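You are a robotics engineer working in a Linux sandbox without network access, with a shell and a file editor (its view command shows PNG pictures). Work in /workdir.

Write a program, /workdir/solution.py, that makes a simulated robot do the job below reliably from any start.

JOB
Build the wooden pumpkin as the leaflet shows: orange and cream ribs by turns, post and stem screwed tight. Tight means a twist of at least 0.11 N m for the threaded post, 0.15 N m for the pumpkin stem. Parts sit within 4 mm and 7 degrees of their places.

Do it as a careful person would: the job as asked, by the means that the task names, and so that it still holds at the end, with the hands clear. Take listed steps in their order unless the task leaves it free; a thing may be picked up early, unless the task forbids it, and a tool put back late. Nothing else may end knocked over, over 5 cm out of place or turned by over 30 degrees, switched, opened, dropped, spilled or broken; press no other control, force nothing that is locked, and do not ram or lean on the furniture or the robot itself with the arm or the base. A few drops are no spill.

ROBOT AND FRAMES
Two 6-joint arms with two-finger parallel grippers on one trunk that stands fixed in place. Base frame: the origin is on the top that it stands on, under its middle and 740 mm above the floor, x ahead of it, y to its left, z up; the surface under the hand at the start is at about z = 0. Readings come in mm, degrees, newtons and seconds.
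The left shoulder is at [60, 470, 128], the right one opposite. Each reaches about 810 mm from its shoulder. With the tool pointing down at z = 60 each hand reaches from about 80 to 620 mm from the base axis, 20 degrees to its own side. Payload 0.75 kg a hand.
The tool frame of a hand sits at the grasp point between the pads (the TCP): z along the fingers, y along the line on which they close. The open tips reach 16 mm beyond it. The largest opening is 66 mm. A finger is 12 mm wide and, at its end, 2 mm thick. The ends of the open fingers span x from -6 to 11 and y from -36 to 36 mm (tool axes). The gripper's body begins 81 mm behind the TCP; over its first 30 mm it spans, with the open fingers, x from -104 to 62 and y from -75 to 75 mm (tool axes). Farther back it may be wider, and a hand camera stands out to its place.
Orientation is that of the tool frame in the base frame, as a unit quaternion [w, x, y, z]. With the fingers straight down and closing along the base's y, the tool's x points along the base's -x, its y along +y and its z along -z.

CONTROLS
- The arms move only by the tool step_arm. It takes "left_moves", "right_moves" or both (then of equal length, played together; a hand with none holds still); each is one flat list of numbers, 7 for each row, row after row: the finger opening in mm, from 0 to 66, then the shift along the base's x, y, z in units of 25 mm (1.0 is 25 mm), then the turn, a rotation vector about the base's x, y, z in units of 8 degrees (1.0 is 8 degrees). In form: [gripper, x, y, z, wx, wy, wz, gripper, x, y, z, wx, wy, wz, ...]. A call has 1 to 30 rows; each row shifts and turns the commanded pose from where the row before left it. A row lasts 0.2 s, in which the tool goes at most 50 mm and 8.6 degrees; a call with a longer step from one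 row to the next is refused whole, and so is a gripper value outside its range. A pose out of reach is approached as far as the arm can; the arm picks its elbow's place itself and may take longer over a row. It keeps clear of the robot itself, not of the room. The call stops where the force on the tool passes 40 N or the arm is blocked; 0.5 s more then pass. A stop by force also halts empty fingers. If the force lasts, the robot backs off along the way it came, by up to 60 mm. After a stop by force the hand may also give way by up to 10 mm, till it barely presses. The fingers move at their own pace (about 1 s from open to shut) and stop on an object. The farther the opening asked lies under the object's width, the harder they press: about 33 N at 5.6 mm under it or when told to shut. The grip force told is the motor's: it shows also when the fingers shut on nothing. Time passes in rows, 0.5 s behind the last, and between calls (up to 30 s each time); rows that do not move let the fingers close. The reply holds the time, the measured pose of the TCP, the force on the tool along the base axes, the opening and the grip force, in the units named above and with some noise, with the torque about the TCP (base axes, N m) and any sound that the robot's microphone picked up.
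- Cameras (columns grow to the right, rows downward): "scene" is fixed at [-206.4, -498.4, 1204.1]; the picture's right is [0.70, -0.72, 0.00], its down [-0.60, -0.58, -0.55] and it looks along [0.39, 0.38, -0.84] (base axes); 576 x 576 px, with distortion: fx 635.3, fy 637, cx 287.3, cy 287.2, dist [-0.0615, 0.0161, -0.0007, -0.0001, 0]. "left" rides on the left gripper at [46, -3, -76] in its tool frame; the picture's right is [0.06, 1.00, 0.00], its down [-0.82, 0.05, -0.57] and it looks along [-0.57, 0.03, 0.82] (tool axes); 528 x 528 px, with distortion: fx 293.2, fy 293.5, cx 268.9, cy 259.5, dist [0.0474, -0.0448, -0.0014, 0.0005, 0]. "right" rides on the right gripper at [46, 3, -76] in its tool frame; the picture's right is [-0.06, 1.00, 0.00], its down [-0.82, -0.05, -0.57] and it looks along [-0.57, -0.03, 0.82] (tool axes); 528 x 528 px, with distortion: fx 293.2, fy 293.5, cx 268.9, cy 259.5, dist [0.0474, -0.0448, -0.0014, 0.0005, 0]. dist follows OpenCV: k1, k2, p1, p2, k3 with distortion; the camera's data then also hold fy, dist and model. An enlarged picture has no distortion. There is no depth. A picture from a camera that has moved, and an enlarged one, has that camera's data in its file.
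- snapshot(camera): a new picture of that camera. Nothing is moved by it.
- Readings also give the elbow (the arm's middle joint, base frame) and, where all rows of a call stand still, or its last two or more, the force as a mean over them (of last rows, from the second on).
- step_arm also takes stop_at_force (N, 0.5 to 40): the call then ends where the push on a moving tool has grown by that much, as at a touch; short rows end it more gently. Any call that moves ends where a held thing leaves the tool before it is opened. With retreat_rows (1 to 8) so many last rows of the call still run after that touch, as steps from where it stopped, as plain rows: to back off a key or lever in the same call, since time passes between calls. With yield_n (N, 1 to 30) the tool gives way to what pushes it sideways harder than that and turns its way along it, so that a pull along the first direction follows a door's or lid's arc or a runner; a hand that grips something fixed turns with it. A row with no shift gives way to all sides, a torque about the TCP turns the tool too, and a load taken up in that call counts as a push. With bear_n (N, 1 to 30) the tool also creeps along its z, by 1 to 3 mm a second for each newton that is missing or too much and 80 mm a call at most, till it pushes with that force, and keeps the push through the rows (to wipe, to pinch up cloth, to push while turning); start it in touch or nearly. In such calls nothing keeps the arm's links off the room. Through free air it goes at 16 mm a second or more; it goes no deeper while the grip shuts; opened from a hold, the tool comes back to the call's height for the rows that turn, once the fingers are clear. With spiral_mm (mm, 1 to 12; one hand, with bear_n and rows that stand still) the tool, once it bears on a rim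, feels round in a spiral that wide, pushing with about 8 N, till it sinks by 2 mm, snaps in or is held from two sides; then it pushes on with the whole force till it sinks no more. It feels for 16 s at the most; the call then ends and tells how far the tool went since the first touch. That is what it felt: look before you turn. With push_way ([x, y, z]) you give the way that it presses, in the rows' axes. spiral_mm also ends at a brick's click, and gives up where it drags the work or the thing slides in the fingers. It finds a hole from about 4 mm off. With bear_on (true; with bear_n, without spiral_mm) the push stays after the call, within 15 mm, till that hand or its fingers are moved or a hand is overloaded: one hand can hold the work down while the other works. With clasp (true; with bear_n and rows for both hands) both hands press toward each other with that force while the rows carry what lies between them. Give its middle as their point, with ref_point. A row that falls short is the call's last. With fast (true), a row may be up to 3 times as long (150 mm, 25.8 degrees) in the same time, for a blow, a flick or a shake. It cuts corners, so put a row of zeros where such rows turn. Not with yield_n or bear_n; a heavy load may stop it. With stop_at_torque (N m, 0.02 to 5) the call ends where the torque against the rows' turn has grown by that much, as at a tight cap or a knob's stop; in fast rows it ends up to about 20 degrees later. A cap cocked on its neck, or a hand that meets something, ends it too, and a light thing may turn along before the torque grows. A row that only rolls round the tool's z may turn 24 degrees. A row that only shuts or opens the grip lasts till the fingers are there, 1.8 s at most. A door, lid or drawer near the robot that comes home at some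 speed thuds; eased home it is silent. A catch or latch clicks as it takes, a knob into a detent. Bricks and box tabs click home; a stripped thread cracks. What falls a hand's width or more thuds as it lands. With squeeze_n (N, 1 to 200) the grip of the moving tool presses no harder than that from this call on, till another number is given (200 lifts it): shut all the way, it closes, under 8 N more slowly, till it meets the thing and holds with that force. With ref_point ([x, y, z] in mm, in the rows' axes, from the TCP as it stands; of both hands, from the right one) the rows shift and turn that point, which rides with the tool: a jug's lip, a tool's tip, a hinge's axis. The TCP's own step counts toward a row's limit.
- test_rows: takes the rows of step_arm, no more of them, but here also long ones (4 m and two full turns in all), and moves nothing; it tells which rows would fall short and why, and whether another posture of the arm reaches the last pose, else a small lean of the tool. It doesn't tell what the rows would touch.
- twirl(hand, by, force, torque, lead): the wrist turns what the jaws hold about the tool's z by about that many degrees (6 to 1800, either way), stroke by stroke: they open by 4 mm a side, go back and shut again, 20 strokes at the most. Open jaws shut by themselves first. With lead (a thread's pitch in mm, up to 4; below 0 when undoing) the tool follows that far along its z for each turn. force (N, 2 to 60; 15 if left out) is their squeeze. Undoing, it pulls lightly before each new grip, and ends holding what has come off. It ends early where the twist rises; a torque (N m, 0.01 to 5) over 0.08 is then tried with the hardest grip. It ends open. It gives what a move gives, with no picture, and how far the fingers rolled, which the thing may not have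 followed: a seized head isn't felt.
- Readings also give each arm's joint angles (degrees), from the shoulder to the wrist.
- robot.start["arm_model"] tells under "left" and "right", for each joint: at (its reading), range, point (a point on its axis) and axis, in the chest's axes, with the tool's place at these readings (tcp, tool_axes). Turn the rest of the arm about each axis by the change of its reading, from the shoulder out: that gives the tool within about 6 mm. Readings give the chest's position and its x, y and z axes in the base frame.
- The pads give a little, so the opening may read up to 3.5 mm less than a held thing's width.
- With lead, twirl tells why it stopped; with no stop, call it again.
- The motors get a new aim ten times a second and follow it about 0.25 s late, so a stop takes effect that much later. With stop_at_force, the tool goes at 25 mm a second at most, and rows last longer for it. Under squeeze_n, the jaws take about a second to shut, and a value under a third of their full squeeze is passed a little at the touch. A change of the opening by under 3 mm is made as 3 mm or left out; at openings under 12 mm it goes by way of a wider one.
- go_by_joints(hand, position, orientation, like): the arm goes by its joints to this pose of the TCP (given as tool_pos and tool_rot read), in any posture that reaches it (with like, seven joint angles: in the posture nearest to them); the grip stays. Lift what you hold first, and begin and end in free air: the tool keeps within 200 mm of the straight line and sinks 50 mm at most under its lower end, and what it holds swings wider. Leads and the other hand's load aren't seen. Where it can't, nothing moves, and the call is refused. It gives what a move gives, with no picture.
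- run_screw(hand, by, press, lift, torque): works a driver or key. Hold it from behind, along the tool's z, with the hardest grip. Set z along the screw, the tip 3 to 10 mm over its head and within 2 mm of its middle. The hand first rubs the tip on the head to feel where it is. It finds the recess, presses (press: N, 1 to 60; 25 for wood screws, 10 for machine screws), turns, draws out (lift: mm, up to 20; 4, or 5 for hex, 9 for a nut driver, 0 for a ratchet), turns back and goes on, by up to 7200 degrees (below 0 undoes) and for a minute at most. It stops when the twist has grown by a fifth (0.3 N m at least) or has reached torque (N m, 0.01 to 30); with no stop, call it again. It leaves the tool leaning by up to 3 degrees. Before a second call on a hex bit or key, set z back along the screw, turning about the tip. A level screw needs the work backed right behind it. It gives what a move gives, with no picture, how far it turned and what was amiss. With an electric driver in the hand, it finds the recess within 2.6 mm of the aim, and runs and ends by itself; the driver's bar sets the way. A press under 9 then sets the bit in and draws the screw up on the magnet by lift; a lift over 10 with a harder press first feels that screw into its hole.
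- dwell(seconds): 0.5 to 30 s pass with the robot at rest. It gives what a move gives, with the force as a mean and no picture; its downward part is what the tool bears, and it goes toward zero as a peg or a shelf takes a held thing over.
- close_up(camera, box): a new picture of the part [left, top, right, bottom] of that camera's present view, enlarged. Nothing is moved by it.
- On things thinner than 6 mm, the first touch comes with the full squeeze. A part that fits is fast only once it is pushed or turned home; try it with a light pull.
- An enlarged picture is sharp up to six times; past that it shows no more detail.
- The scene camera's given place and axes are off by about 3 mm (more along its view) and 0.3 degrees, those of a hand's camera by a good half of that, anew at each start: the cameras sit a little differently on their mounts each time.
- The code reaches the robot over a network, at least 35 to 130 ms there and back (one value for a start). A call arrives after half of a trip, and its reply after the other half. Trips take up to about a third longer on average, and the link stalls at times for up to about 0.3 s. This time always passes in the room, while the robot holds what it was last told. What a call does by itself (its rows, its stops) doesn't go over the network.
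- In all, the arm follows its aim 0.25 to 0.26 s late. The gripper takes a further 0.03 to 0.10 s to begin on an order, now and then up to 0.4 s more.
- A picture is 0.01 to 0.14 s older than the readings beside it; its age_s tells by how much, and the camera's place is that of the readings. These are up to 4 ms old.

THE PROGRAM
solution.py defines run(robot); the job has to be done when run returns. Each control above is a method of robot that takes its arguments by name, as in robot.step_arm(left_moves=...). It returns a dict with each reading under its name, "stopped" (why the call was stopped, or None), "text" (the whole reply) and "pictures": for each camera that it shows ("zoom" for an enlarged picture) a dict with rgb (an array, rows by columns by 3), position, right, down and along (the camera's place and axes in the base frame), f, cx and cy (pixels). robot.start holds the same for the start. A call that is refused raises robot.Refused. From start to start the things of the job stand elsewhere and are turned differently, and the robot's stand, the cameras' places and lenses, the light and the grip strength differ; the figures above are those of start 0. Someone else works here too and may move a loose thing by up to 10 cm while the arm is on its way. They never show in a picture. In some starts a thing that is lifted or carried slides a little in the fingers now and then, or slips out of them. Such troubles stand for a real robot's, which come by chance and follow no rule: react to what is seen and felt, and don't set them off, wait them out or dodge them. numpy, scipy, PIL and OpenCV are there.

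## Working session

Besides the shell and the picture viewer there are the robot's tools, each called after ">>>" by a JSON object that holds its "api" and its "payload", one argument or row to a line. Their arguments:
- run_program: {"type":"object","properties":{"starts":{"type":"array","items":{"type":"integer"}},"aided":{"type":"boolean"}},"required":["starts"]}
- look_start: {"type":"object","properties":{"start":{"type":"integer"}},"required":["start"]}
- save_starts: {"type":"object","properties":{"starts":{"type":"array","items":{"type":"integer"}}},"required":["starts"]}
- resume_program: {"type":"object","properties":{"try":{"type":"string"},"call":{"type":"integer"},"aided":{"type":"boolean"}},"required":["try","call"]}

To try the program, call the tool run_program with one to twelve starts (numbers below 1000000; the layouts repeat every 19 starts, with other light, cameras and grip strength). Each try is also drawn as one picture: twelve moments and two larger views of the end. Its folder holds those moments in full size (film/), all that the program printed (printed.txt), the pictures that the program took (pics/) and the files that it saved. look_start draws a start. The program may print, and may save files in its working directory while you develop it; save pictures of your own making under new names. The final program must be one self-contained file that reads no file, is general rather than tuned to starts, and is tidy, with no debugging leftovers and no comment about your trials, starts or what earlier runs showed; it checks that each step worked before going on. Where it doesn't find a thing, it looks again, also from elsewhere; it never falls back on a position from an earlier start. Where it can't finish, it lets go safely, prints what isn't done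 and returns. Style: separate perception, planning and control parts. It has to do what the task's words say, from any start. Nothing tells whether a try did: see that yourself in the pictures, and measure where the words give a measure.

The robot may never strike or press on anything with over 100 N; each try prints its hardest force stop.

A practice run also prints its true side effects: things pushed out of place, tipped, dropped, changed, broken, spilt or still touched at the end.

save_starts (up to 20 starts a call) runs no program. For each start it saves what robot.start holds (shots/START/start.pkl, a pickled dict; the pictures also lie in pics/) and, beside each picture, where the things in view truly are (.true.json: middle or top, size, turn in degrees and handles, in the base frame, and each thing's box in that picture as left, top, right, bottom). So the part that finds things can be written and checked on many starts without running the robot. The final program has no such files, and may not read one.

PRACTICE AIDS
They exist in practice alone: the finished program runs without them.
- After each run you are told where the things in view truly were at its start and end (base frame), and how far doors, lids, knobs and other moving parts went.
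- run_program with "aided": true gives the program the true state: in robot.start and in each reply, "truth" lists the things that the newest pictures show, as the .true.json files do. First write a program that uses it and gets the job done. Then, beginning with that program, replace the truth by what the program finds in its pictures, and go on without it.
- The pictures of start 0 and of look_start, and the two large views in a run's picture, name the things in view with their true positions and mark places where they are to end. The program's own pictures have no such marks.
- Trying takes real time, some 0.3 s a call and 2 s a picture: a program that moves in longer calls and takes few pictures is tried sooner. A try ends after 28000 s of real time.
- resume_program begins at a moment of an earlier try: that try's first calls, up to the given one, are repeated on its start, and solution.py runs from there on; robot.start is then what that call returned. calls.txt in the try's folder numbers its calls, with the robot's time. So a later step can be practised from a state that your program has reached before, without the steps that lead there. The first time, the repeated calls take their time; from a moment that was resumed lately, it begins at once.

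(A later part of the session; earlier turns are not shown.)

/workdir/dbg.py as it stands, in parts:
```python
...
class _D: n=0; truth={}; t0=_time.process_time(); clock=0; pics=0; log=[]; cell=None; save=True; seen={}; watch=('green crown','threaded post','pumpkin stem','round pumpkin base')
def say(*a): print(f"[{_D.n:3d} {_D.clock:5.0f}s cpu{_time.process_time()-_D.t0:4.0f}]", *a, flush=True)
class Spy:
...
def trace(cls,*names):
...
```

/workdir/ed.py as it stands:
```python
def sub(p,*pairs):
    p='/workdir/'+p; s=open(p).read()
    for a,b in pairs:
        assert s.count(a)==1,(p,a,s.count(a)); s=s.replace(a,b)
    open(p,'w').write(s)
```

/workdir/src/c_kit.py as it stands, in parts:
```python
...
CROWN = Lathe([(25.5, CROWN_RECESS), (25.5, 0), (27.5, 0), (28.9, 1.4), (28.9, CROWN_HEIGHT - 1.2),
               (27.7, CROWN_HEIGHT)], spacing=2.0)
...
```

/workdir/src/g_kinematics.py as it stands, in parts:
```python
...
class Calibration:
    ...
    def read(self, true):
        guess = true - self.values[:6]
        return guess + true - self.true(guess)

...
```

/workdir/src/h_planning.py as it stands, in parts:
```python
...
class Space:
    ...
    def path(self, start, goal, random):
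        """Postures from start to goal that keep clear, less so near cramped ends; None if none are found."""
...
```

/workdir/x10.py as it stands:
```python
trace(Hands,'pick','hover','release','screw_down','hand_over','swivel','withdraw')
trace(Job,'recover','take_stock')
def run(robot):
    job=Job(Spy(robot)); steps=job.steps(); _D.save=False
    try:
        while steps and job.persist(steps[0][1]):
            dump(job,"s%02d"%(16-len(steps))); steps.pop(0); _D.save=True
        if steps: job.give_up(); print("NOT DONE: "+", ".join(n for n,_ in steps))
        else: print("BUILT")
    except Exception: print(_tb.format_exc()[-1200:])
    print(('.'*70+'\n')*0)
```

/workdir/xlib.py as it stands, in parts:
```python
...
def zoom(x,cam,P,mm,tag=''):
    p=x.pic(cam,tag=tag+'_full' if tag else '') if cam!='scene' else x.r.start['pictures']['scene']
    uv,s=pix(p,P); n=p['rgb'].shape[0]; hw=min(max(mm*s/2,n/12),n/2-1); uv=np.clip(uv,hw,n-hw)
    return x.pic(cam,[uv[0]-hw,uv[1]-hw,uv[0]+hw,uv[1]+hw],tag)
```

>>> {"api": "run_program", "payload": {
  "starts": [3,5,1,2],
  "aided": true
}}

```text
start 3: the program ran to its end; ended at 1423 s after 1230 calls; force stops 0; side effects: none; picture: runs/038_start3/film.png
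truly, at the start (base frame, mm): round pumpkin base middle [241.0, -21.0, 19.0], turned -103.0 degrees; orange rib middle [259.0, 379.0, 78.0], turned -144.0 degrees; cream rib middle [311.0, 307.0, 78.0], turned -144.0 degrees; orange rib middle [285.0, 343.0, 78.0], turned -144.0 degrees; cream rib middle [372.0, -285.0, 78.0], turned 173.0 degrees; orange rib middle [378.0, -242.0, 78.0], turned 173.0 degrees; cream rib middle [337.0, 272.0, 78.0], turned -144.0 degrees; orange rib middle [367.0, -329.0, 78.0], turned 173.0 degrees; cream rib middle [361.0, -373.0, 78.0], turned 173.0 degrees; green crown middle [250.0, 140.0, 11.0], turned -90.0 degrees; wooden leaf middle [192.0, -281.0, 43.0], turned -172.0 degrees; wooden leaf middle [198.0, -324.0, 43.0], turned -172.0 degrees; threaded post middle [357.0, 232.0, 81.0], turned 126.0 degrees; pumpkin stem middle [209.0, -186.0, 22.0], turned 104.0 degrees; short rib rack middle [363.0, -306.0, 11.0], turned -97.0 degrees; long rib rack middle [306.0, 304.0, 11.0], turned -54.0 degrees
truly, at the end (base frame, mm): round pumpkin base middle [242.0, -22.0, 19.0], turned -103.0 degrees; orange rib middle [294.0, 13.0, 80.0], turned 32.0 degrees; cream rib middle [180.0, -8.0, 80.0], turned 167.0 degrees; orange rib middle [208.0, 31.0, 80.0], turned 121.0 degrees; cream rib middle [304.0, -34.0, 80.0], turned -13.0 degrees; orange rib middle [188.0, -56.0, 80.0], turned -148.0 degrees; cream rib middle [256.0, 39.0, 80.0], turned 77.0 degrees; orange rib middle [277.0, -75.0, 80.0], turned -58.0 degrees; cream rib middle [228.0, -84.0, 80.0], turned -103.0 degrees; green crown middle [241.0, -23.0, 153.0], turned -59.0 degrees; wooden leaf middle [263.0, -61.0, 184.0], turned -59.0 degrees; wooden leaf middle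 [219.0, 16.0, 184.0], turned 121.0 degrees; threaded post middle [242.0, -22.0, 99.0], turned -173.0 degrees; pumpkin stem middle [242.0, -22.0, 186.0], turned 100.0 degrees; leaf block middle [216.0, -302.0, 11.0], turned -82.0 degrees; long rib rack middle [305.0, 304.0, 11.0], turned -54.0 degrees
 rib[ 0.  -0.  -0.2 -1.8  0.9  0.7] leaf[ 0.2 -0.2  0.   1.4  1.8 -0.2] crown[-0.1 -0.1 -0.   0.3  0.9  0.2] stem[ 0.2  0.2  0.1  0.7  0.  -0. ]
[1206  1392s cpu  78]    gauge [0.22 0.07 4.07] [ 0.16  0.23 -0.87] sup 0.91 [ 0.24 -0.22 -0.74 -0.19 -0.64  0.4 ]
[1218  1405s cpu  78]    pressed 15.0 calls 12 [3.4 8.2 9.5] [0.33 0.39 0.36 0.13 0.06 0.27]
[1221  1405s cpu  79]   fit f1221_165 leaf:0.88/0.83/0.79 base:0.76/0.00/0.76 rib:0.86/0.74/0.00 rib:0.86/0.77/0.27 rib:0.90/0.69/0.88 rib:0.91/0.71/0.90 rib:0.86/0.67/0.00 rib:0.90/0.50/0.00 rib:0.00/0.73/0.00 rib:0.87/0.00/0.00 leaf:0.00/0.74/0.00 post:0.88/0.27/0.00 crown:0.84/0.88/0.00 stem:0.00/0.71/0.00 | pads[ 1.2  0.2 -0.8  0.5 -5.2  0.5] orange rib[ 0.  -0.   0.1 -2.3 -0.4 -0. ] cream rib[-0.1  0.   0.1 -2.1 -0.1  0.1] orange rib[ 0.1  0.1  0.  -1.8  1.   0.6] leaf[ 0.1 -0.2  0.   1.6  3.5  0.1] crown[ 0.2  0.  -0.3 -0.3 -0.8 -0.2]
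[1221  1405s cpu  79]    gauge [ -0.15  -0.57 -10.96] [-0.81  2.55 -1.26] sup 0.88 [ 1.42 -0.04 -1.54  0.3  -5.87  0.92]
[1221  1405s cpu  79] release right
[1221  1405s cpu  79] release right
[1227  1409s cpu  80]   fit f1227_166 leaf:0.91/0.91/0.85 base:0.79/0.00/0.85 rib:0.86/0.71/0.00 rib:0.84/0.79/0.38 rib:0.92/0.68/0.90 rib:0.90/0.71/0.89 rib:0.86/0.62/0.00 rib:0.90/0.50/0.00 rib:0.33/0.74/0.20 rib:0.90/0.00/0.50 leaf:0.53/0.71/0.23 post:0.90/0.27/0.00 crown:0.90/0.59/0.80 stem:0.77/0.66/0.82 | leaf[ 0.2 -0.5  0.4  0.1  2.7 -0. ] orange rib[ 0.1 -0.1 -0.2 -2.3 -0.4 -0.1] orange rib[ 0.2  0.1 -0.1  0.5 -0.6 -0. ] cream rib[-0.  -0.   0.  -2.1  0.1 -0.2] orange rib[ 0.   0.   0.  -1.9  0.8 -0.3] leaf[-0.4  0.1 -0.1  0.7  2.5 -0.7] crown[-0.2  0.2  0.4  0.4  0.2  0.7] stem[-0.2 -0.3 -0.5  1.4  0.8 -0. ]
[1227  1409s cpu  80]    gauge [  0.61  -0.11 -11.62] [ 0.05  2.73 -0.02] sup 0.92
[1227  1409s cpu  80]    OFFSEAT leaf [ 0.17 -0.49  0.37  0.05  2.73 -0.02]
[1227  1409s cpu  80] CHECKPOINT s14 call 1227
[1230  1423s cpu  80]   fit f1230_167 base:0.90 rib:0.90 rib:0.86 rib:0.93 rib:0.92 rib:0.92 rib:0.91 rib:0.73 rib:0.90 leaf:0.94 leaf:0.90 post:0.86 crown:0.90 stem:0.87 | orange rib[-0.   0.2 -0.4 -2.3 -0.3  0.4] orange rib[-0.1 -0.1  0.2  0.2 -0.8 -0.5] cream rib[ 0.   0.3 -0.2 -2.1 -0.   0.2] orange rib[-0.   0.1 -0.  -1.8 -0.1 -0.5] leaf[ 0.2  0.3  0.4  1.2  0.9 -0.5] leaf[ 0.1 -0.1 -0.2 -0.6  1.  -0. ] stem[ 0.   0.   0.1  0.8  0.4 -0. ]
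[1230  1423s cpu  80]    confirm scene base True [239.12 -22.13  24.  ] 0
[1230  1423s cpu  80] CHECKPOINT s15 call 1230
BUILT

start 5: the program ran to its end; ended at 1505 s after 1269 calls; force stops 0; side effects: none; picture: runs/038_start5/film.png
truly, at the start (base frame, mm): round pumpkin base middle [212.0, -77.0, 19.0], turned -94.0 degrees; orange rib middle [431.0, 369.0, 78.0], turned 160.0 degrees; cream rib middle [401.0, 286.0, 78.0], turned 160.0 degrees; orange rib middle [416.0, 328.0, 78.0], turned 160.0 degrees; cream rib middle [517.0, -250.0, 78.0], turned 165.0 degrees; orange rib middle [528.0, -207.0, 78.0], turned 165.0 degrees; cream rib middle [386.0, 245.0, 78.0], turned 160.0 degrees; orange rib middle [506.0, -292.0, 78.0], turned 165.0 degrees; cream rib middle [495.0, -335.0, 78.0], turned 165.0 degrees; green crown middle [195.0, 122.0, 11.0], turned -92.0 degrees; wooden leaf middle [273.0, -322.0, 43.0], turned 149.0 degrees; wooden leaf middle [250.0, -360.0, 43.0], turned 149.0 degrees; threaded post middle [365.0, 206.0, 81.0], turned 70.0 degrees; pumpkin stem middle [229.0, -223.0, 22.0], turned 116.0 degrees; long rib rack middle [395.0, 289.0, 11.0], turned -110.0 degrees; short rib rack middle [505.0, -269.0, 11.0], turned -105.0 degrees
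truly, at the end (base frame, mm): round pumpkin base middle [215.0, -80.0, 19.0], turned -97.0 degrees; orange rib middle [210.0, -143.0, 80.0], turned -97.0 degrees; cream rib middle [264.0, -40.0, 80.0], turned 38.0 degrees; orange rib middle [223.0, -18.0, 80.0], turned 83.0 degrees; cream rib middle [254.0, -130.0, 80.0], turned -52.0 degrees; orange rib middle [278.0, -88.0, 80.0], turned -7.0 degrees; cream rib middle [165.0, -119.0, 80.0], turned -142.0 degrees; orange rib middle [152.0, -73.0, 80.0], turned 173.0 degrees; cream rib middle [176.0, -31.0, 80.0], turned 128.0 degrees; green crown middle [214.0, -80.0, 153.0], turned -97.0 degrees; wooden leaf middle [210.0, -124.0, 184.0], turned -97.0 degrees; wooden leaf middle [220.0, -36.0, 184.0], turned 83.0 degrees; threaded post middle [215.0, -80.0, 99.0], turned -157.0 degrees; pumpkin stem middle [215.0, -80.0, 186.0], turned 134.0 degrees; leaf pane middle [280.0, -939.0, 66.0], turned 0.0 degrees; leaf pane middle [280.0, -987.0, 66.0], turned 0.0 degrees
3 -0.9  0. ]
[1245  1473s cpu  84]    gauge [ 0.21 -0.89  5.26] [0.03 0.93 0.18] sup 0.84 [-0.24  0.09  0.57  0.72  1.62 -0.85]
[1256  1485s cpu  84]    pressed 12.1 calls 11 [ 2.6  6.  11.4] [0.28 0.45 0.39 0.13 0.09 0.23]
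[1259  1485s cpu  84]   fit f1259_164 leaf:0.00/0.90/0.78 base:0.43/0.00/0.73 rib:0.00/0.62/0.00 rib:0.83/0.71/0.70 rib:0.00/0.76/0.47 rib:0.79/0.60/0.00 rib:0.00/0.62/0.85 rib:0.00/0.65/0.00 rib:0.87/0.65/0.74 rib:0.94/0.68/0.90 leaf:0.00/0.80/0.00 post:0.68/0.00/0.00 crown:0.85/0.85/0.83 stem:0.00/0.80/0.76 | pads[-0.5  0.1 -0.1  0.4  3.1  0.2] orange rib[-0.   0.1 -0.  -2.  -0.3 -0. ] orange rib[-0.1 -0.2  0.6  0.1  0.   0.1] cream rib[ 0.1 -0.1 -1.3 -0.1 -1.5 -0.2] leaf[ 0.1 -0.1 -0.2  0.5  2.1  0.5] stem[-0.  -0.   0.2  0.1 -0.8  0. ] left[-0.6 -0.1  0.8  0.1  0.2  0.2]
[1259  1485s cpu  84]    gauge [  0.4   -1.05 -11.08] [-0.72  2.96 -0.6 ] sup 0.90 [-0.72  0.25  0.45  1.11  4.74 -0.61]
[1259  1485s cpu  84] release right
[1259  1485s cpu  84] release right
[1260  1487s cpu  84]       TRUE green crown (214, -80, 153, -97, 0)
[1265  1490s cpu  85]   fit f1265_165 leaf:0.50/0.90/0.86 base:0.43/0.00/0.78 rib:0.00/0.60/0.00 rib:0.85/0.68/0.38 rib:0.00/0.77/0.56 rib:0.76/0.60/0.00 rib:0.00/0.64/0.88 rib:0.00/0.67/0.00 rib:0.88/0.68/0.83 rib:0.94/0.79/0.92 leaf:0.00/0.83/0.57 post:0.64/0.00/0.00 crown:0.85/0.84/0.88 stem:0.00/0.83/0.74 | leaf[-0.5 -0.3  0.9 -1.   2.2  1. ] base[-0.1 -0.7  0.   0.   0.  -0. ] orange rib[-0.   0.1  0.  -2.1 -0.1  0.1] cream rib[ 0.  -0.1 -0.5 -0.1 -1.5  0.2] leaf[-0.1 -0.2  0.1  0.6  2.3  0.2] stem[ 0.  -0.   0.1 -0.6 -0.8 -0. ] left[ 0.8 -0.  -0.1  0.  -0.2 -0.2] right[ 0.8 -0.3 -0.2 -0.2 -0.   0.1]
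[1265  1490s cpu  85]    gauge [  0.44  -0.98 -11.07] [-1.01  2.21  0.97] sup 0.90
[1265  1490s cpu  85]    OFFSEAT leaf [-0.46 -0.35  0.92 -1.01  2.21  0.97]
[1265  1490s cpu  85] CHECKPOINT s14 call 1265
[1269  1504s cpu  86]   fit f1269_166 base:0.89 rib:0.93 rib:0.83 rib:0.91 rib:0.91 rib:0.89 rib:0.91 rib:0.91 rib:0.92 leaf:0.89 leaf:0.83 post:0.89 crown:0.91 stem:0.64 | base[ 0.1  0.8 -0.  -0.   0.  -0.3] orange rib[ 0.1  0.   0.1 -2.2 -0.3 -0.3] orange rib[ 0.   0.2 -0.2 -0.  -0.6  0.3] cream rib[ 0.   0.6  0.4 -2.5  0.7 -2.5] orange rib[-0.  -0.  -0.3  0.1 -0.7  0.7] leaf[-0.1  0.2  0.2 -0.7  2.7 -0.1] leaf[ 0.   0.1 -0.  -0.8  2.  -0.4] crown[ 0.   0.3 -0.2  0.6 -0.2  0.1]
[1269  1504s cpu  86]    confirm scene base True [214.34 -82.15  24.  ] 0
[1269  1504s cpu  86] CHECKPOINT s15 call 1269
BUILT

start 1: the program ran to its end; ended at 1639 s after 1336 calls; force stops 0; side effects: none; picture: runs/038_start1/film.png
truly, at the start (base frame, mm): round pumpkin base middle [252.0, -18.0, 19.0], turned -87.0 degrees; orange rib middle [427.0, 394.0, 78.0], turned 163.0 degrees; cream rib middle [402.0, 310.0, 78.0], turned 163.0 degrees; orange rib middle [415.0, 352.0, 78.0], turned 163.0 degrees; cream rib middle [450.0, -313.0, 78.0], turned 143.0 degrees; orange rib middle [477.0, -278.0, 78.0], turned 143.0 degrees; cream rib middle [389.0, 268.0, 78.0], turned 163.0 degrees; orange rib middle [423.0, -348.0, 78.0], turned 143.0 degrees; cream rib middle [397.0, -383.0, 78.0], turned 143.0 degrees; green crown middle [158.0, 149.0, 11.0], turned -96.0 degrees; wooden leaf middle [149.0, -188.0, 43.0], turned -178.0 degrees; wooden leaf middle [151.0, -232.0, 43.0], turned -178.0 degrees; threaded post middle [370.0, 228.0, 81.0], turned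 73.0 degrees; pumpkin stem middle [327.0, -186.0, 22.0], turned 73.0 degrees; short rib rack middle [432.0, -327.0, 11.0], turned -127.0 degrees; long rib rack middle [396.0, 312.0, 11.0], turned -107.0 degrees
truly, at the end (base frame, mm): round pumpkin base middle [253.0, -17.0, 19.0], turned -88.0 degrees; orange rib middle [189.0, -20.0, 80.0], turned -178.0 degrees; cream rib middle [294.0, 31.0, 80.0], turned 47.0 degrees; orange rib middle [250.0, 46.0, 80.0], turned 92.0 degrees; cream rib middle [299.0, -60.0, 80.0], turned -42.0 degrees; orange rib middle [316.0, -14.0, 80.0], turned 2.0 degrees; cream rib middle [206.0, 26.0, 80.0], turned 138.0 degrees; orange rib middle [255.0, -80.0, 80.0], turned -88.0 degrees; cream rib middle [210.0, -64.0, 80.0], turned -133.0 degrees; green crown middle [252.0, -16.0, 153.0], turned -91.0 degrees; wooden leaf middle [149.0, -188.0, 43.0], turned -178.0 degrees; wooden leaf middle [151.0, -232.0, 43.0], turned -178.0 degrees; threaded post middle [253.0, -17.0, 99.0], turned 167.0 degrees; pumpkin stem middle [253.0, -17.0, 186.0], turned 105.0 degrees; leaf pane middle [280.0, -889.0, 66.0], turned 0.0 degrees; leaf pane middle [280.0, -937.0, 66.0], turned 0.0 degrees
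/0.47 rib:0.00/0.90 rib:0.00/0.87 rib:0.00/0.73 rib:0.71/0.87 post:0.11/0.00 crown:0.80/0.87 | stem[ 2.2 -2.7 -0.   0.6 -5.3  0. ] orange rib[ 0.1  0.4  0.  -0.1 -0.6  0.2] orange rib[ 0.   0.  -0.2 -0.4  0.6  0.1] crown[-0.  -0.   0.   0.6  0.2 -5.1] cam[ 0.   0.  -0.7 -0.   0.  -0. ]
[1315  1612s cpu  80]    gauge [ 0.5  -1.55 -4.2 ] [-4.01 -6.62  0.21] sup 0.71
[1324  1622s cpu  80]       TRUE pumpkin stem (252, -17, 186, 105, 0)
[1324  1622s cpu  80]    stroke 0.223 True friction 0.117 calls 3 gap 21.6
[1329  1626s cpu  80]   fit f1329_182 stem:0.00/0.82 base:0.20/0.71 rib:0.89/0.86 rib:0.90/0.88 rib:0.00/0.87 rib:0.87/0.78 rib:0.00/0.91 rib:0.00/0.87 rib:0.00/0.74 rib:0.53/0.84 post:0.00/0.00 crown:0.83/0.91 | stem[ 0.8 -0.2  8.   0.7  1.7 -0. ] cream rib[-0.   0.2 -0.1 -1.7  0.2 -1.6] crown[-0.   0.  -0.  -0.   0.4 -1. ]
[1329  1626s cpu  80]    gauge [ 0.28 -0.88 -3.05] [ 0.69  1.74 -0.  ] sup 0.82
[1329  1626s cpu  80]    OFFSEAT stem [ 0.83 -0.2   7.96  0.69  1.74 -0.  ]
[1329  1626s cpu  80] TROUBLE in screw_down : the stem does not screw down
[1329  1626s cpu  80] TROUBLE in screw_down : the stem does not screw down
Trouble: the stem does not screw down.
[1329  1626s cpu  80] recover
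[1329  1626s cpu  80] withdraw left
[1329  1626s cpu  80] withdraw right
[1332  1638s cpu  80] take_stock
[1333  1638s cpu  81]   fit f1333_183 base:0.73 rib:0.88 rib:0.88 rib:0.83 rib:0.90 rib:0.90 rib:0.88 rib:0.87 rib:0.93 post:0.76 crown:0.88 stem:0.89 | base[ 0.4 -0.8  0.   0.  -0.   0.4] orange rib[-0.4 -0.   0.6  0.   0.8 -0.4] cream rib[ 0.1 -0.   0.1 -1.8  0.6 -0.4] cream rib[ 0.3 -0.   0.6  0.1  0.4 -0.2] cream rib[-0.  -0.5  0.4  0.1 -0.2 -0.8] post[ 0.2 -0.1  0.3  0.7 -0.9 -0. ] crown[-0.2  0.5  1.3 -0.5 -0.5 -0.4] stem[-0.1 -0.5 -1.   0.5  0.  -0. ]
[1333  1638s cpu  81]    confirm scene base True [255.73 -11.57  24.  ] 0
[1334  1638s cpu  81]   fit f1334_184 rack:0.89 | long rack[-0.7 -0.3  0.  -0.   0.  -0. ]
[1334  1638s cpu  81]    confirm scene long rack True [402.33 319.93   0.  ] 0
[1335  1638s cpu  81]   fit f1335_185 rack:0.89 | short rack[-0.6 -0.4  0.  -0.   0.  -0. ]
[1335  1638s cpu  81]    confirm scene short rack True [ 430.5  -324.76    0.  ] 0
[1336  1638s cpu  81]   fit f1336_186 block:0.87 leaf:0.86 leaf:0.87 | leaf[ 0.  -0.  -0.  -1.7  2.8  0. ] leaf[ 0.  -0.1  0.1 -1.5  2.9  0.2]
[1336  1638s cpu  81]    confirm scene leaf block True [ 175.23 -204.36   -0.  ] 0
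NOT DONE: the stem, lining up the crown, leaf 1, leaf 2, the last look

start 2: the program ran to its end; ended at 1586 s after 1378 calls; force stops 0; side effects: none; picture: runs/038_start2/film.png
truly, at the start (base frame, mm): round pumpkin base middle [260.0, -64.0, 19.0], turned -83.0 degrees; orange rib middle [414.0, 403.0, 78.0], turned 149.0 degrees; cream rib middle [368.0, 327.0, 78.0], turned 149.0 degrees; orange rib middle [391.0, 365.0, 78.0], turned 149.0 degrees; cream rib middle [500.0, -279.0, 78.0], turned -143.0 degrees; orange rib middle [474.0, -243.0, 78.0], turned -143.0 degrees; cream rib middle [346.0, 289.0, 78.0], turned 149.0 degrees; orange rib middle [526.0, -314.0, 78.0], turned -143.0 degrees; cream rib middle [553.0, -349.0, 78.0], turned -143.0 degrees; green crown middle [232.0, 92.0, 11.0], turned -92.0 degrees; wooden leaf middle [182.0, -272.0, 43.0], turned -161.0 degrees; wooden leaf middle [197.0, -314.0, 43.0], turned -161.0 degrees; threaded post middle [318.0, 255.0, 81.0], turned 59.0 degrees; pumpkin stem middle [335.0, -230.0, 22.0], turned 70.0 degrees; short rib rack middle [508.0, -300.0, 11.0], turned -53.0 degrees; long rib rack middle [363.0, 330.0, 11.0], turned -121.0 degrees
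truly, at the end (base frame, mm): round pumpkin base middle [260.0, -65.0, 19.0], turned -84.0 degrees; orange rib middle [211.0, -25.0, 80.0], turned 141.0 degrees; cream rib middle [266.0, -128.0, 80.0], turned -84.0 degrees; orange rib middle [300.0, -16.0, 80.0], turned 51.0 degrees; cream rib middle [197.0, -71.0, 80.0], turned -175.0 degrees; orange rib middle [220.0, -114.0, 80.0], turned -129.0 degrees; cream rib middle [254.0, -2.0, 80.0], turned 96.0 degrees; orange rib middle [309.0, -105.0, 80.0], turned -40.0 degrees; cream rib middle [323.0, -59.0, 80.0], turned 5.0 degrees; green crown middle [260.0, -65.0, 153.0], turned -127.0 degrees; wooden leaf middle [233.0, -101.0, 184.0], turned -127.0 degrees; wooden leaf middle [286.0, -30.0, 184.0], turned 53.0 degrees; threaded post middle [260.0, -65.0, 99.0], turned -85.0 degrees; pumpkin stem middle [260.0, -65.0, 186.0], turned 66.0 degrees; leaf block middle [211.0, -285.0, 11.0], turned -70.0 degrees
00 rib:0.00/0.00/0.00 rib:0.00/0.58/0.85 rib:0.82/0.59/0.00 rib:0.82/0.50/0.00 rib:0.00/0.74/0.81 rib:0.67/0.70/0.89 leaf:0.89/0.78/0.53 post:0.11/0.00/0.00 crown:0.84/0.84/0.88 stem:0.00/0.83/0.62 | base[ 0.2 -0.6  0.   0.   0.   0. ] orange rib[ 0.  -0.  -0.1  0.5 -0.7  0.6] cream rib[ 0.  -0.4  0.2 -0.7  0.   0.1] leaf[ 0.2  0.1 -0.2 -1.9  2.8 -0.4] crown[ 0.  -0.1 -0.  -1.5  0.8  0.4]
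[1357  1557s cpu  88]    gauge [0.21 0.66 4.27] [ 0.42  0.09 -0.67] sup 0.84 [ 1.27 -0.3  -0.44  1.    0.87 -0.33]
[1365  1566s cpu  88]    pressed 11.5 calls 8 [ 6.6 12.2  9. ] [0.3  0.71 0.54 0.06 0.15 0.25]
[1368  1566s cpu  89]   fit f1368_186 leaf:0.00/0.93/0.75 base:0.20/0.00/0.87 rib:0.65/0.67/0.78 rib:0.00/0.77/0.00 rib:0.00/0.00/0.00 rib:0.00/0.69/0.88 rib:0.82/0.50/0.00 rib:0.83/0.50/0.00 rib:0.00/0.33/0.61 rib:0.68/0.68/0.81 leaf:0.87/0.80/0.44 post:0.00/0.00/0.00 crown:0.81/0.89/0.87 stem:0.00/0.85/0.70 | orange rib[-0.1 -0.   0.1  0.2 -0.7  1. ] leaf[ 0.2 -0.1  0.1 -1.   3.2 -1.2] crown[-0.1  0.1 -0.1 -0.9  1.   0.5] cam[ 0.   0.  -1.4  0.  -0.   0. ]
[1368  1566s cpu  89]    gauge [  0.64  -0.86 -11.33] [ 0.19 -0.98 -1.23] sup 0.91 [ 1.18 -0.23 -0.59  0.69  0.76 -0.6 ]
[1368  1566s cpu  89] release right
[1368  1566s cpu  89] release right
[1374  1571s cpu  89]   fit f1374_187 leaf:0.00/0.92/0.80 base:0.20/0.00/0.84 rib:0.65/0.68/0.81 rib:0.00/0.78/0.00 rib:0.11/0.00/0.20 rib:0.00/0.69/0.88 rib:0.82/0.50/0.00 rib:0.78/0.50/0.11 rib:0.00/0.33/0.62 rib:0.69/0.65/0.88 leaf:0.87/0.75/0.52 post:0.00/0.00/0.00 crown:0.83/0.88/0.88 stem:0.00/0.83/0.60 | leaf[-0.3 -0.9  1.1 -0.3  2.  -1.4] orange rib[-0.1 -0.1  0.1  0.2 -0.7  0.1] leaf[-0.2 -0.2  0.1 -1.1  3.4  0.3] crown[ 0.1  0.1 -0.  -0.9  1.3 -0.5] stem[-0.1 -0.2 -0.1 -0.5  0.9 -0. ]
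[1374  1571s cpu  89]    gauge [  0.4   -1.14 -10.85] [-0.35  1.96 -1.37] sup 0.89
[1374  1571s cpu  89]    OFFSEAT leaf [-0.28 -0.94  1.12 -0.35  1.96 -1.37]
[1374  1571s cpu  89] CHECKPOINT s14 call 1374
[1378  1586s cpu  90]   fit f1378_188 base:0.90 rib:0.88 rib:0.81 rib:0.77 rib:0.92 rib:0.88 rib:0.95 rib:0.89 rib:0.91 leaf:0.86 leaf:0.81 post:0.82 crown:0.88 stem:0.80 | orange rib[-0.5 -0.2  0.4  0.1 -0.2  0.7] orange rib[ 0.   0.3 -0.2 -0.1  1.   1.4] orange rib[-0.1 -0.4  0.2  0.1 -0.1 -0.7] leaf[-0.1  0.2  0.1 -0.3  2.2  0.5] leaf[-0.   0.1 -0.3 -0.4  3.2  0.6] crown[ 0.  -0.1  0.  -1.1  0.4 -0.2]
[1378  1586s cpu  90]    confirm scene base True [262.01 -66.28  24.  ] 0
[1378  1586s cpu  90] CHECKPOINT s15 call 1378
BUILT
```

```bash
cd /workdir && python3 - <<'EOF'
from ed import sub
sub('dbg.py',("def say(*a): print(f\"[{_D.n:3d} {_D.clock:5.0f}s cpu{_time.process_time()-_D.t0:4.0f}]\", *a, flush=True)",
"""import builtins as _b
def _log(*a):
    with open('log.txt','a') as f: _b.print(*a,file=f)
def print(*a,**k): _log(*a); _b.print(*a)
def say(*a): _log(f"[{_D.n:3d} {_D.clock:5.0f}s cpu{_time.process_time()-_D.t0:4.0f}]", *a)"""))
s=open('x10.py').read().replace("trace(Hands,'pick','hover','release','screw_down','hand_over','swivel','withdraw')","trace(Hands,'hand_over','swivel','withdraw')").replace("    print(('.'*70+'\\n')*0)\n","    print(job.doubts)\n")
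open('x10.py','w').write(s)
EOF
cat x10.py; cat > rep.sh <<'EOF'
#!/bin/bash
# short report of runs: rep.sh 033
for d in runs/$1_*; do f=$d/log.txt; [ -f $f ] || f=$d/printed.txt; echo "== $d: $(grep -c CHECKPOINT $f) steps; $(grep -E '^(BUILT|NOT DONE)' $f | cut -c1-80)"; grep -E "^Trouble|Traceback|Error|STOPPED|CROWN|SCREWED|hand_over|swivel" $f | sed -E 's/ +[0-9]+s cpu +[0-9]+\] +/] /' | cut -c1-150 | head -${2:-14}; done
EOF
./rep.sh 038 22; for s in 3 5; do grep -E "stroke" runs/038_start$s/printed.txt | awk '{printf "%s/%s ", $(NF-7), $(NF-6)} END{print ""}'; done
```

```text
trace(Hands,'hand_over','swivel','withdraw')
trace(Job,'recover','take_stock')
def run(robot):
    job=Job(Spy(robot)); steps=job.steps(); _D.save=False
    try:
        while steps and job.persist(steps[0][1]):
            dump(job,"s%02d"%(16-len(steps))); steps.pop(0); _D.save=True
        if steps: job.give_up(); print("NOT DONE: "+", ".join(n for n,_ in steps))
        else: print("BUILT")
    except Exception: print(_tb.format_exc()[-1200:])
    print(job.doubts)
== runs/038_start1: 11 steps; NOT DONE: the stem, lining up the crown, leaf 1, leaf 2, the last look
[273] SCREWED post 0.215
[866] CROWN 3.0 true 2.0
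Trouble: the stem does not screw down.
[1039] CROWN -1.5 true -1.0
[1039] swivel crown
[1060] CROWN 2.7 true 3.0
Trouble: the stem does not screw down.
[1109] CROWN -3.7 true -3.0
[1109] swivel crown
[1130] CROWN 2.5 true 2.0
Trouble: the stem does not screw down.
[1178] CROWN -3.6 true -3.0
[1178] swivel crown
[1195] CROWN 2.7 true 3.0
Trouble: the stem does not screw down.
[1256] CROWN -3.8 true -4.0
[1256] swivel crown
[1276] CROWN 2.9 true 3.0
Trouble: the stem does not screw down.
== runs/038_start2: 16 steps; BUILT
[277] SCREWED post 0.243
[880] CROWN 3.2 true 3.0
[1052] SCREWED stem 0.211
[1054] CROWN 3.2 true 2.0
Trouble: the leaf does not go in.
Trouble: the leaf does not go in.
== runs/038_start3: 16 steps; BUILT
[304] SCREWED post 0.186
Trouble: the crown does not sit right.
[939] CROWN 2.5 true 2.0
[1113] SCREWED stem 0.216
[1115] CROWN -0.4 true -1.0
== runs/038_start5: 16 steps; BUILT
[334] SCREWED post 0.217
Trouble: no hand can take the cream rib to its place.
Trouble: no hand can take the cream rib to its place.
[951] CROWN 6.8 true 7.0
[1124] SCREWED stem 0.211
[1127] CROWN 6.4 true 6.0
[1127] swivel crown
[1152] CROWN 0.7 true 1.0
0.054/False 0.042/False 0.048/False 0.046/False 0.186/True 0.15/True 0.156/True 0.166/True 0.043/False 0.051/False 0.042/False 0.046/False 0.141/True 0.216/True 
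0.024/False 0.039/False 0.026/False 0.042/False 0.156/True 0.173/True 0.192/True 0.217/True 0.046/False 0.033/False 0.055/False 0.06/False 0.211/True 
```

```bash
cd /workdir && grep -E "OFFSEAT stem|gauge|stroke" runs/038_start1/printed.txt | awk -F'[][]' '$2+0>860' | cut -c1-130 | head -22; python3 -c "
import cv2
im=cv2.imread('runs/038_start1/f1329_182.jpg'); cv2.imwrite('m.png',im)"
```

```text
[863  1070s cpu  59]    gauge [  0.35  -0.18 -11.58] [0.7  0.13 0.  ] sup 0.75
[863  1070s cpu  59]    OFFSEAT stem [ 0.34  0.2  -0.58  0.7   0.13  0.  ]
[866  1070s cpu  59]    gauge [ -0.36   0.65 -23.62] [ 0.19  0.03 -0.01] sup 0.95
[890  1102s cpu  60]    gauge [ 1.73  1.5  -3.67] [-4.   -0.98  0.  ] sup 0.85
[917  1132s cpu  60]    stroke 0.049 False friction 0.101 calls 19 gap 21.8
[921  1137s cpu  61]    gauge [ 1.83  1.63 -4.67] [-4.49 -0.51 -0.02] sup 0.89
[946  1165s cpu  61]    stroke 0.06 False friction 0.101 calls 19 gap 21.8
[951  1171s cpu  61]    gauge [  0.91   0.85 -10.56] [ 1.21  0.63 -0.04] sup 0.78
[973  1196s cpu  61]    stroke 0.054 False friction 0.101 calls 19 gap 23.2
[978  1202s cpu  62]    gauge [ 1.44  1.26 -8.26] [-2.7  -0.09 -0.02] sup 0.81
[1002  1229s cpu  62]    stroke 0.059 False friction 0.101 calls 19 gap 22.8
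[1006  1235s cpu  62]    gauge [ 1.4   1.63 -8.16] [-4.19 -0.89 -0.01] sup 0.90
[1027  1256s cpu  62]    stroke 0.213 True friction 0.101 calls 16 gap 22.2
[1031  1259s cpu  63]    gauge [-0.85 -0.16 -6.68] [2.05 0.67 0.  ] sup 0.84
[1031  1259s cpu  63]    OFFSEAT stem [-0.32 -0.79  4.32  2.05  0.67  0.  ]
[1039  1271s cpu  64]    gauge [ -0.16   0.91 -22.69] [-0.35 -0.87 -4.47] sup 0.89
[1060  1302s cpu  65]    gauge [ -0.74   0.54 -23.09] [ 0.27  1.05 -0.25] sup 0.94
[1088  1333s cpu  67]    gauge [ 1.33  1.44 -6.54] [-4.17 -1.01  0.01] sup 0.86
[1097  1342s cpu  67]    stroke 0.241 True friction 0.104 calls 4 gap 21.6
[1101  1346s cpu  67]    gauge [ 1.78  1.28 -4.25] [-3.13 -0.24  0.  ] sup 0.86
[1101  1346s cpu  67]    OFFSEAT stem [-0.21  2.2   6.74 -3.13 -0.24  0.  ]
[1109  1359s cpu  68]    gauge [  1.2    2.96 -21.57] [-1.11 -2.04 -6.63] sup 0.89
```

View /workdir/m.png

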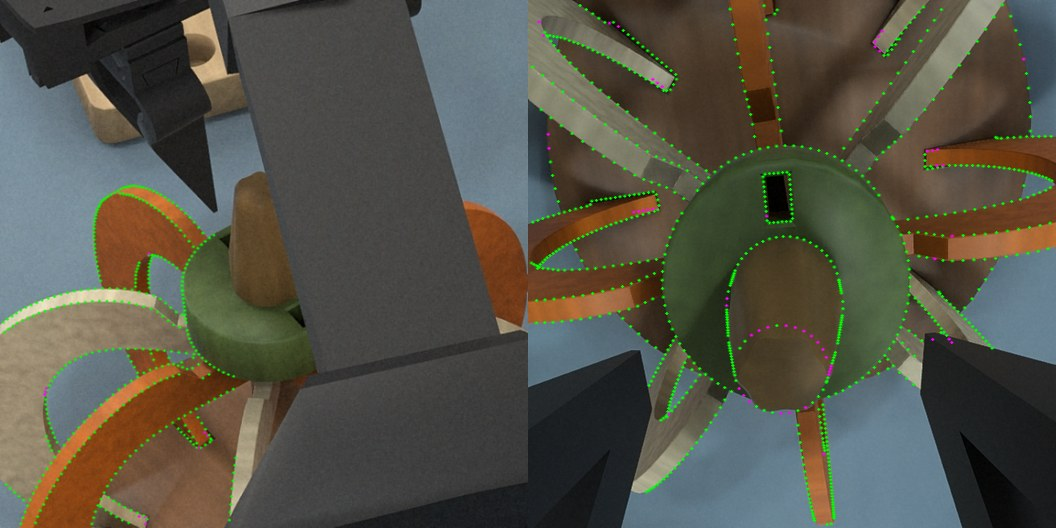

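```bash
cd /workdir && awk -F'[][]' '$2+0>1054' runs/038_start2/printed.txt | grep -E "gauge|pressed|TROUBLE in mount|ROUTE|CHECK|recover|hover|TRUE|STOP" | cut -c1-150 | head -60
```

```text
[1075  1270s cpu  66] hover right crown
[1075  1270s cpu  66] hover right crown
[1081  1283s cpu  68]    gauge [ 2.17 -1.54 14.69] [ 1.93 -0.36 -0.43] sup 0.78 [ 0.18 -0.59 -1.71  0.87 -0.03  1.03]
[1087  1287s cpu  68]    gauge [ 0.37 -1.   15.96] [ 0.17  0.22 -0.09] sup 0.73 [ 0.22 -0.56 -2.04  0.79 -0.06  0.94]
[1092  1290s cpu  69]    gauge [-0.26  0.73  4.15] [ 0.39  0.47 -0.56] sup 0.79 [ 0.05 -0.58 -1.36  0.73 -0.06  1.04]
[1102  1300s cpu  69]    pressed 1.5 calls 10 [4.9 8.2 8.3] [0.28 0.58 0.43 0.07 0.1  0.27]
[1111  1306s cpu  70]    gauge [-0.39 -0.69  4.61] [ 0.41  0.31 -0.68] sup 0.78 [ 0.04 -0.6  -1.05  0.68 -0.13  1.08]
[1117  1313s cpu  70]    pressed 1.5 calls 6 [4.7 8.8 9.2] [0.27 0.6  0.54 0.08 0.12 0.27]
[1123  1315s cpu  70]    gauge [0.06 0.4  5.29] [ 0.38  0.53 -0.81] sup 0.81 [ 0.08 -0.64 -1.07  0.72 -0.22  1.16]
[1129  1322s cpu  70]    pressed 1.1 calls 6 [2.5 9.2 8.4] [0.27 0.58 0.52 0.07 0.11 0.27]
[1135  1325s cpu  71]    gauge [-0.16  0.57  5.07] [ 0.34  0.59 -0.74] sup 0.80 [ 0.05 -0.63 -0.97  0.68 -0.27  1.16]
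[1141  1332s cpu  71]    pressed 0.9 calls 6 [4.6 9.5 8. ] [0.27 0.56 0.46 0.08 0.11 0.27]
[1147  1335s cpu  72]    gauge [0.63 0.32 4.2 ] [ 0.31 -0.42  0.21] sup 0.85 [ 0.03 -0.61 -0.85  0.69 -0.38  1.03]
[1154  1342s cpu  72]    pressed 3.2 calls 7 [3.  6.9 8.9] [0.27 0.56 0.49 0.07 0.08 0.27]
[1164  1349s cpu  72]    gauge [-0.35 -0.53  5.65] [ 0.3  -0.81  0.19] sup 0.81 [-0.03 -0.66 -0.67  0.61 -0.29  1.22]
[1170  1355s cpu  72]    pressed 1.4 calls 6 [-5.4 -9.1  1.5] [0.28 0.69 0.5  0.07 0.11 0.28]
[1170  1355s cpu  72] recover
[1179  1372s cpu  73]    ROUTE leaf [('right', 0.0, [20.0, -1.0, 34.0], 10)]
[1179  1372s cpu  73] hover right crown
[1179  1372s cpu  73] hover right crown
[1185  1386s cpu  74]    gauge [ 7.34 -1.26  8.79] [ 0.61 -1.23 -0.37] sup 0.85 [ 0.1  -0.72 -0.84  0.45 -0.13  1.49]
[1190  1389s cpu  75]    gauge [ 0.42 -0.88 15.13] [0.22 0.37 0.97] sup 0.76 [ 0.46 -0.56 -2.54  0.72 -0.47  0.82]
[1195  1392s cpu  75]    gauge [-0.32  0.05  4.39] [0.55 0.43 0.4 ] sup 0.78 [ 0.18 -0.62 -1.08  0.75 -0.46  1.07]
[1202  1399s cpu  75]    pressed 1.3 calls 7 [6.8 8.3 8.3] [0.28 0.69 0.5  0.07 0.11 0.28]
[1209  1404s cpu  76]    gauge [ 0.18 -0.29  5.87] [-0.14 -0.89 -0.04] sup 0.83 [ 0.12 -0.62 -0.83  0.61 -0.51  1.08]
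[1215  1410s cpu  76]    pressed 1.3 calls 6 [ 3.4 10.2  6.8] [0.28 0.69 0.5  0.07 0.11 0.27]
[1221  1413s cpu  77]    gauge [0.45 0.32 5.3 ] [-0.1  -0.74 -0.67] sup 0.85 [ 0.09 -0.68 -0.7   0.52 -0.53  1.21]
[1227  1419s cpu  77]    pressed 1.4 calls 6 [5.7 9.6 6.7] [0.29 0.74 0.5  0.08 0.11 0.27]
[1234  1423s cpu  77]    gauge [ 0.32 -0.47  4.76] [ 0.05 -0.78 -0.76] sup 0.84 [ 0.11 -0.66 -0.83  0.56 -0.54  1.22]
[1240  1430s cpu  77]    pressed 1.3 calls 6 [ 5.3 11.1  6.2] [0.29 0.7  0.47 0.08 0.14 0.29]
[1246  1433s cpu  78]    gauge [-0.34 -0.75  5.68] [-0.13  0.59  0.49] sup 0.77 [ 0.06 -0.64 -0.69  0.64 -0.61  1.1 ]
[1254  1442s cpu  78]    pressed 1.6 calls 8 [5.  8.6 9.9] [0.3  0.7  0.47 0.08 0.14 0.29]
[1264  1448s cpu  79]    gauge [0.37 0.2  6.04] [-0.1   0.85  0.63] sup 0.81 [ 0.11 -0.63 -0.8   0.62 -0.69  1.06]
[1271  1456s cpu  79]    pressed 1.4 calls 7 [3.8 9.4 7.7] [0.31 0.61 0.41 0.07 0.11 0.27]
[1271  1456s cpu  79] recover
[1280  1472s cpu  79]    ROUTE leaf [('right', 0.0, [20.0, -1.0, 34.0], 11)]
[1280  1472s cpu  79] hover right crown
[1280  1472s cpu  79] hover right crown
[1286  1486s cpu  80]    gauge [ 6.92 -1.81  6.34] [ 0.65 -3.17 -1.29] sup 0.79 [ 0.35 -0.35  1.9   0.62  0.27  0.43]
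[1291  1489s cpu  82]    gauge [-0.4  -0.24 15.1 ] [0.11 0.12 0.81] sup 0.72 [ 0.54 -0.24  0.9   0.69 -0.38 -0.15]
[1297  1494s cpu  82]    gauge [ 0.45 -0.13  5.14] [0.24 0.15 0.42] sup 0.73 [ 0.56 -0.34  0.88  0.83 -0.04  0.38]
[1307  1505s cpu  83]    pressed 12.0 calls 10 [4.5 7.2 9.8] [0.3  0.61 0.41 0.07 0.11 0.26]
[1310  1505s cpu  83]    gauge [  0.94  -0.47 -12.21] [-0.08  1.49  0.56] sup 0.78 [ 0.51 -0.38  0.87  0.72 -0.2   0.33]
[1316  1509s cpu  84]    gauge [  0.86  -0.11 -11.98] [-0.47  2.01  0.71] sup 0.85
[1316  1509s cpu  84] CHECKPOINT s13 call 1316
[1316  1509s cpu  84]    ROUTE leaf [('right', 1.9, [20.0, 0.0, 35.0], 0)]
[1331  1532s cpu  85] hover right crown
[1331  1532s cpu  85] hover right crown
[1337  1543s cpu  86]    gauge [ 1.75 -3.71  7.15] [-1.2   3.5   0.27] sup 0.88 [ 1.29 -0.12 -0.45  0.93  0.82 -0.  ]
[1342  1547s cpu  86]    gauge [ 0.47 -0.36 15.63] [ 1.11 -1.    0.3 ] sup 0.80 [ 1.09 -0.26 -0.24  0.71  0.92 -0.76]
[1347  1550s cpu  87]    gauge [-0.25 -0.33 15.99] [ 0.32  0.05 -0.06] sup 0.82 [ 1.22 -0.25 -0.41  0.82  0.91 -0.64]
[1357  1557s cpu  88]    gauge [0.21 0.66 4.27] [ 0.42  0.09 -0.67] sup 0.84 [ 1.27 -0.3  -0.44  1.    0.87 -0.33]
[1365  1566s cpu  88]    pressed 11.5 calls 8 [ 6.6 12.2  9. ] [0.3  0.71 0.54 0.06 0.15 0.25]
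[1368  1566s cpu  89]    gauge [  0.64  -0.86 -11.33] [ 0.19 -0.98 -1.23] sup 0.91 [ 1.18 -0.23 -0.59  0.69  0.76 -0.6 ]
[1374  1571s cpu  89]    gauge [  0.4   -1.14 -10.85] [-0.35  1.96 -1.37] sup 0.89
[1374  1571s cpu  89] CHECKPOINT s14 call 1374
[1378  1586s cpu  90] CHECKPOINT s15 call 1378
```

```bash
cd /workdir && for d in runs/032_start6 runs/033_start8 runs/033_start9 runs/038_start3 runs/038_start5; do echo -n "$d: "; grep pressed $d/printed.txt | awk '{for(i=1;i<=NF;i++) if($i=="pressed") printf "%s/%s ", $(i+1), $(i+3)} END{print ""}'; done; ls runs/038_start2/f1111* ; cp runs/038_start2/f1111_*.jpg m.jpg
```

```text
runs/032_start6: 8.4/9 15.3/13 15.8/13 14.8/11 15.9/12 15.4/14 15.3/13 15.5/13 15.5/12 24.4/12 6.7/10 12.3/11 12.8/11 
runs/033_start8: 8.0/9 15.6/14 15.7/12 15.7/13 15.9/14 15.5/13 16.0/10 16.1/12 15.7/15 24.5/15 5.9/9 11.8/12 11.5/12 
runs/033_start9: 8.3/10 15.7/10 15.6/13 15.6/14 0.1/7 15.6/13 15.9/11 15.0/13 16.1/15 15.5/12 15.6/12 24.5/15 6.3/7 11.9/10 12.0/10 
runs/038_start3: 8.7/10 15.7/14 15.8/11 15.4/14 16.2/11 15.9/17 15.8/12 15.4/11 15.4/15 33.8/22 23.7/15 6.1/8 12.6/12 15.0/12 
runs/038_start5: 8.3/8 14.9/13 15.4/12 15.7/12 15.9/11 15.6/13 15.8/12 15.9/15 15.4/13 24.2/17 6.6/8 11.7/10 12.1/11 
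runs/038_start2/f1111_152.jpg
```

View /workdir/m.jpg

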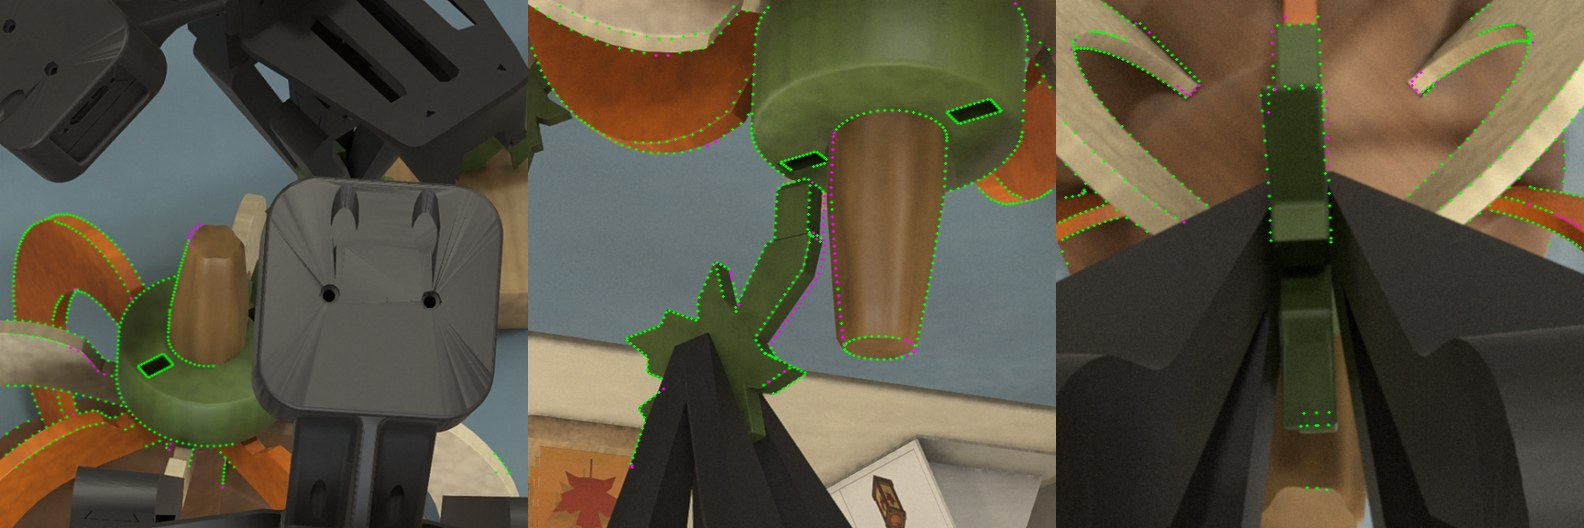

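```bash
cd /workdir && cat > solution.py <<'EOF'
import numpy as np
def show(tag,r):
    t=r.get('truth'); t=t['things'] if isinstance(t,dict) else (t or [])
    print(tag,r['right_tool_pos'],r['right_ft_force'],[(x['yaw'],x['tilt'],*x['centre']) for n in ('wooden leaf','green crown') for x in t if x['name']==n and x['centre'][2]>100],r.get('stopped') or '')
def run(robot):
    show('start',robot.start)
    robot.close_up(camera='left',box=[200,170,340,310])
    robot.snapshot(camera='left')
    for k in range(6):
        show('down',robot.step_arm(right_moves=[0,0,0,-2/25,0,0,0, 0,0,0,0,0,0,0]))
    robot.close_up(camera='left',box=[200,170,340,310])
EOF
```

```text
(no output)
```

>>> {"api": "resume_program", "payload": {
  "try": "038_start2",
  "call": 1117,
  "aided": true
}}

```text
start 2: the program ran to its end; ended at 1319 s after 9 calls; force stops 0; side effects: rp leaf a is still touched; picture: runs/039_start2/film.png
truly, at the start (base frame, mm): round pumpkin base middle [260.0, -64.0, 19.0], turned -83.0 degrees; orange rib middle [414.0, 403.0, 78.0], turned 149.0 degrees; cream rib middle [368.0, 327.0, 78.0], turned 149.0 degrees; orange rib middle [391.0, 365.0, 78.0], turned 149.0 degrees; cream rib middle [500.0, -279.0, 78.0], turned -143.0 degrees; orange rib middle [474.0, -243.0, 78.0], turned -143.0 degrees; cream rib middle [346.0, 289.0, 78.0], turned 149.0 degrees; orange rib middle [526.0, -314.0, 78.0], turned -143.0 degrees; cream rib middle [553.0, -349.0, 78.0], turned -143.0 degrees; green crown middle [232.0, 92.0, 11.0], turned -92.0 degrees; wooden leaf middle [182.0, -272.0, 43.0], turned -161.0 degrees; wooden leaf middle [197.0, -314.0, 43.0], turned -161.0 degrees; threaded post middle [318.0, 255.0, 81.0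], turned 59.0 degrees; pumpkin stem middle [335.0, -230.0, 22.0], turned 70.0 degrees; short rib rack middle [508.0, -300.0, 11.0], turned -53.0 degrees; long rib rack middle [363.0, 330.0, 11.0], turned -121.0 degrees
truly, at the end (base frame, mm): round pumpkin base middle [260.0, -65.0, 19.0], turned -84.0 degrees; orange rib middle [211.0, -25.0, 80.0], turned 141.0 degrees; cream rib middle [266.0, -128.0, 80.0], turned -84.0 degrees; orange rib middle [300.0, -16.0, 80.0], turned 51.0 degrees; cream rib middle [197.0, -71.0, 80.0], turned -175.0 degrees; orange rib middle [220.0, -114.0, 80.0], turned -129.0 degrees; cream rib middle [254.0, -2.0, 80.0], turned 96.0 degrees; orange rib middle [309.0, -105.0, 80.0], turned -40.0 degrees; cream rib middle [323.0, -59.0, 80.0], turned 5.0 degrees; green crown middle [260.0, -65.0, 153.0], turned -127.0 degrees; wooden leaf middle [231.0, -99.0, 194.0], turned -127.0 degrees; wooden leaf middle [197.0, -314.0, 43.0], turned -160.0 degrees; threaded post middle [260.0, -65.0, 99.0], turned -85.0 degrees; pumpkin stem middle [260.0, -65.0, 186.0], turned 66.0 degrees; leaf block middle [211.0, -285.0, 11.0], turned -70.0 degrees; short rib rack middle [507.0, -300.0, 11.0], turned -54.0 degrees
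start [228.6, -86.0, 206.5] [5.4, 8.5, 8.2] [(-127.0, 3, 232.0, -98.0, 196.0), (-127.0, 0, 260.0, -65.0, 153.0)] 
down [228.4, -86.3, 206.4] [5.1, 8.1, 10.1] [(-127.0, 3, 232.0, -98.0, 196.0), (-127.0, 0, 260.0, -65.0, 153.0)] 
down [228.3, -86.5, 206.3] [4.5, 6.6, 12.1] [(-127.0, 3, 232.0, -98.0, 196.0), (-127.0, 0, 260.0, -65.0, 153.0)] 
down [228.1, -86.6, 206.3] [3.8, 6.4, 13.5] [(-127.0, 4, 232.0, -98.0, 196.0), (-127.0, 0, 259.0, -65.0, 153.0)] 
down [227.8, -87.2, 205.7] [1.7, 5.3, 13.4] [(-127.0, 5, 231.0, -99.0, 195.0), (-127.0, 0, 260.0, -65.0, 153.0)] 
down [227.3, -87.5, 204.8] [2.1, 2.8, 13.9] [(-127.0, 6, 231.0, -99.0, 195.0), (-127.0, 0, 260.0, -65.0, 153.0)] 
down [227.1, -88.1, 203.9] [1.3, 2.7, 16.1] [(-127.0, 8, 231.0, -99.0, 194.0), (-127.0, 0, 260.0, -65.0, 153.0)]
```

```bash
cd /workdir && python3 -c "
import cv2,glob,numpy as np,os
fs=sorted(glob.glob('runs/039_start2/pics/*zoom.png'),key=lambda f:int(os.path.basename(f).split('_')[0]))
print(fs[-3:]); cv2.imwrite('m.png',np.hstack([np.clip(cv2.imread(f)[::-1,::-1]*1.5,0,255).astype(np.uint8) for f in fs[-2:]]))"
```

```text
['runs/039_start2/pics/1177_zoom.png', 'runs/039_start2/pics/1185_zoom.png']
```

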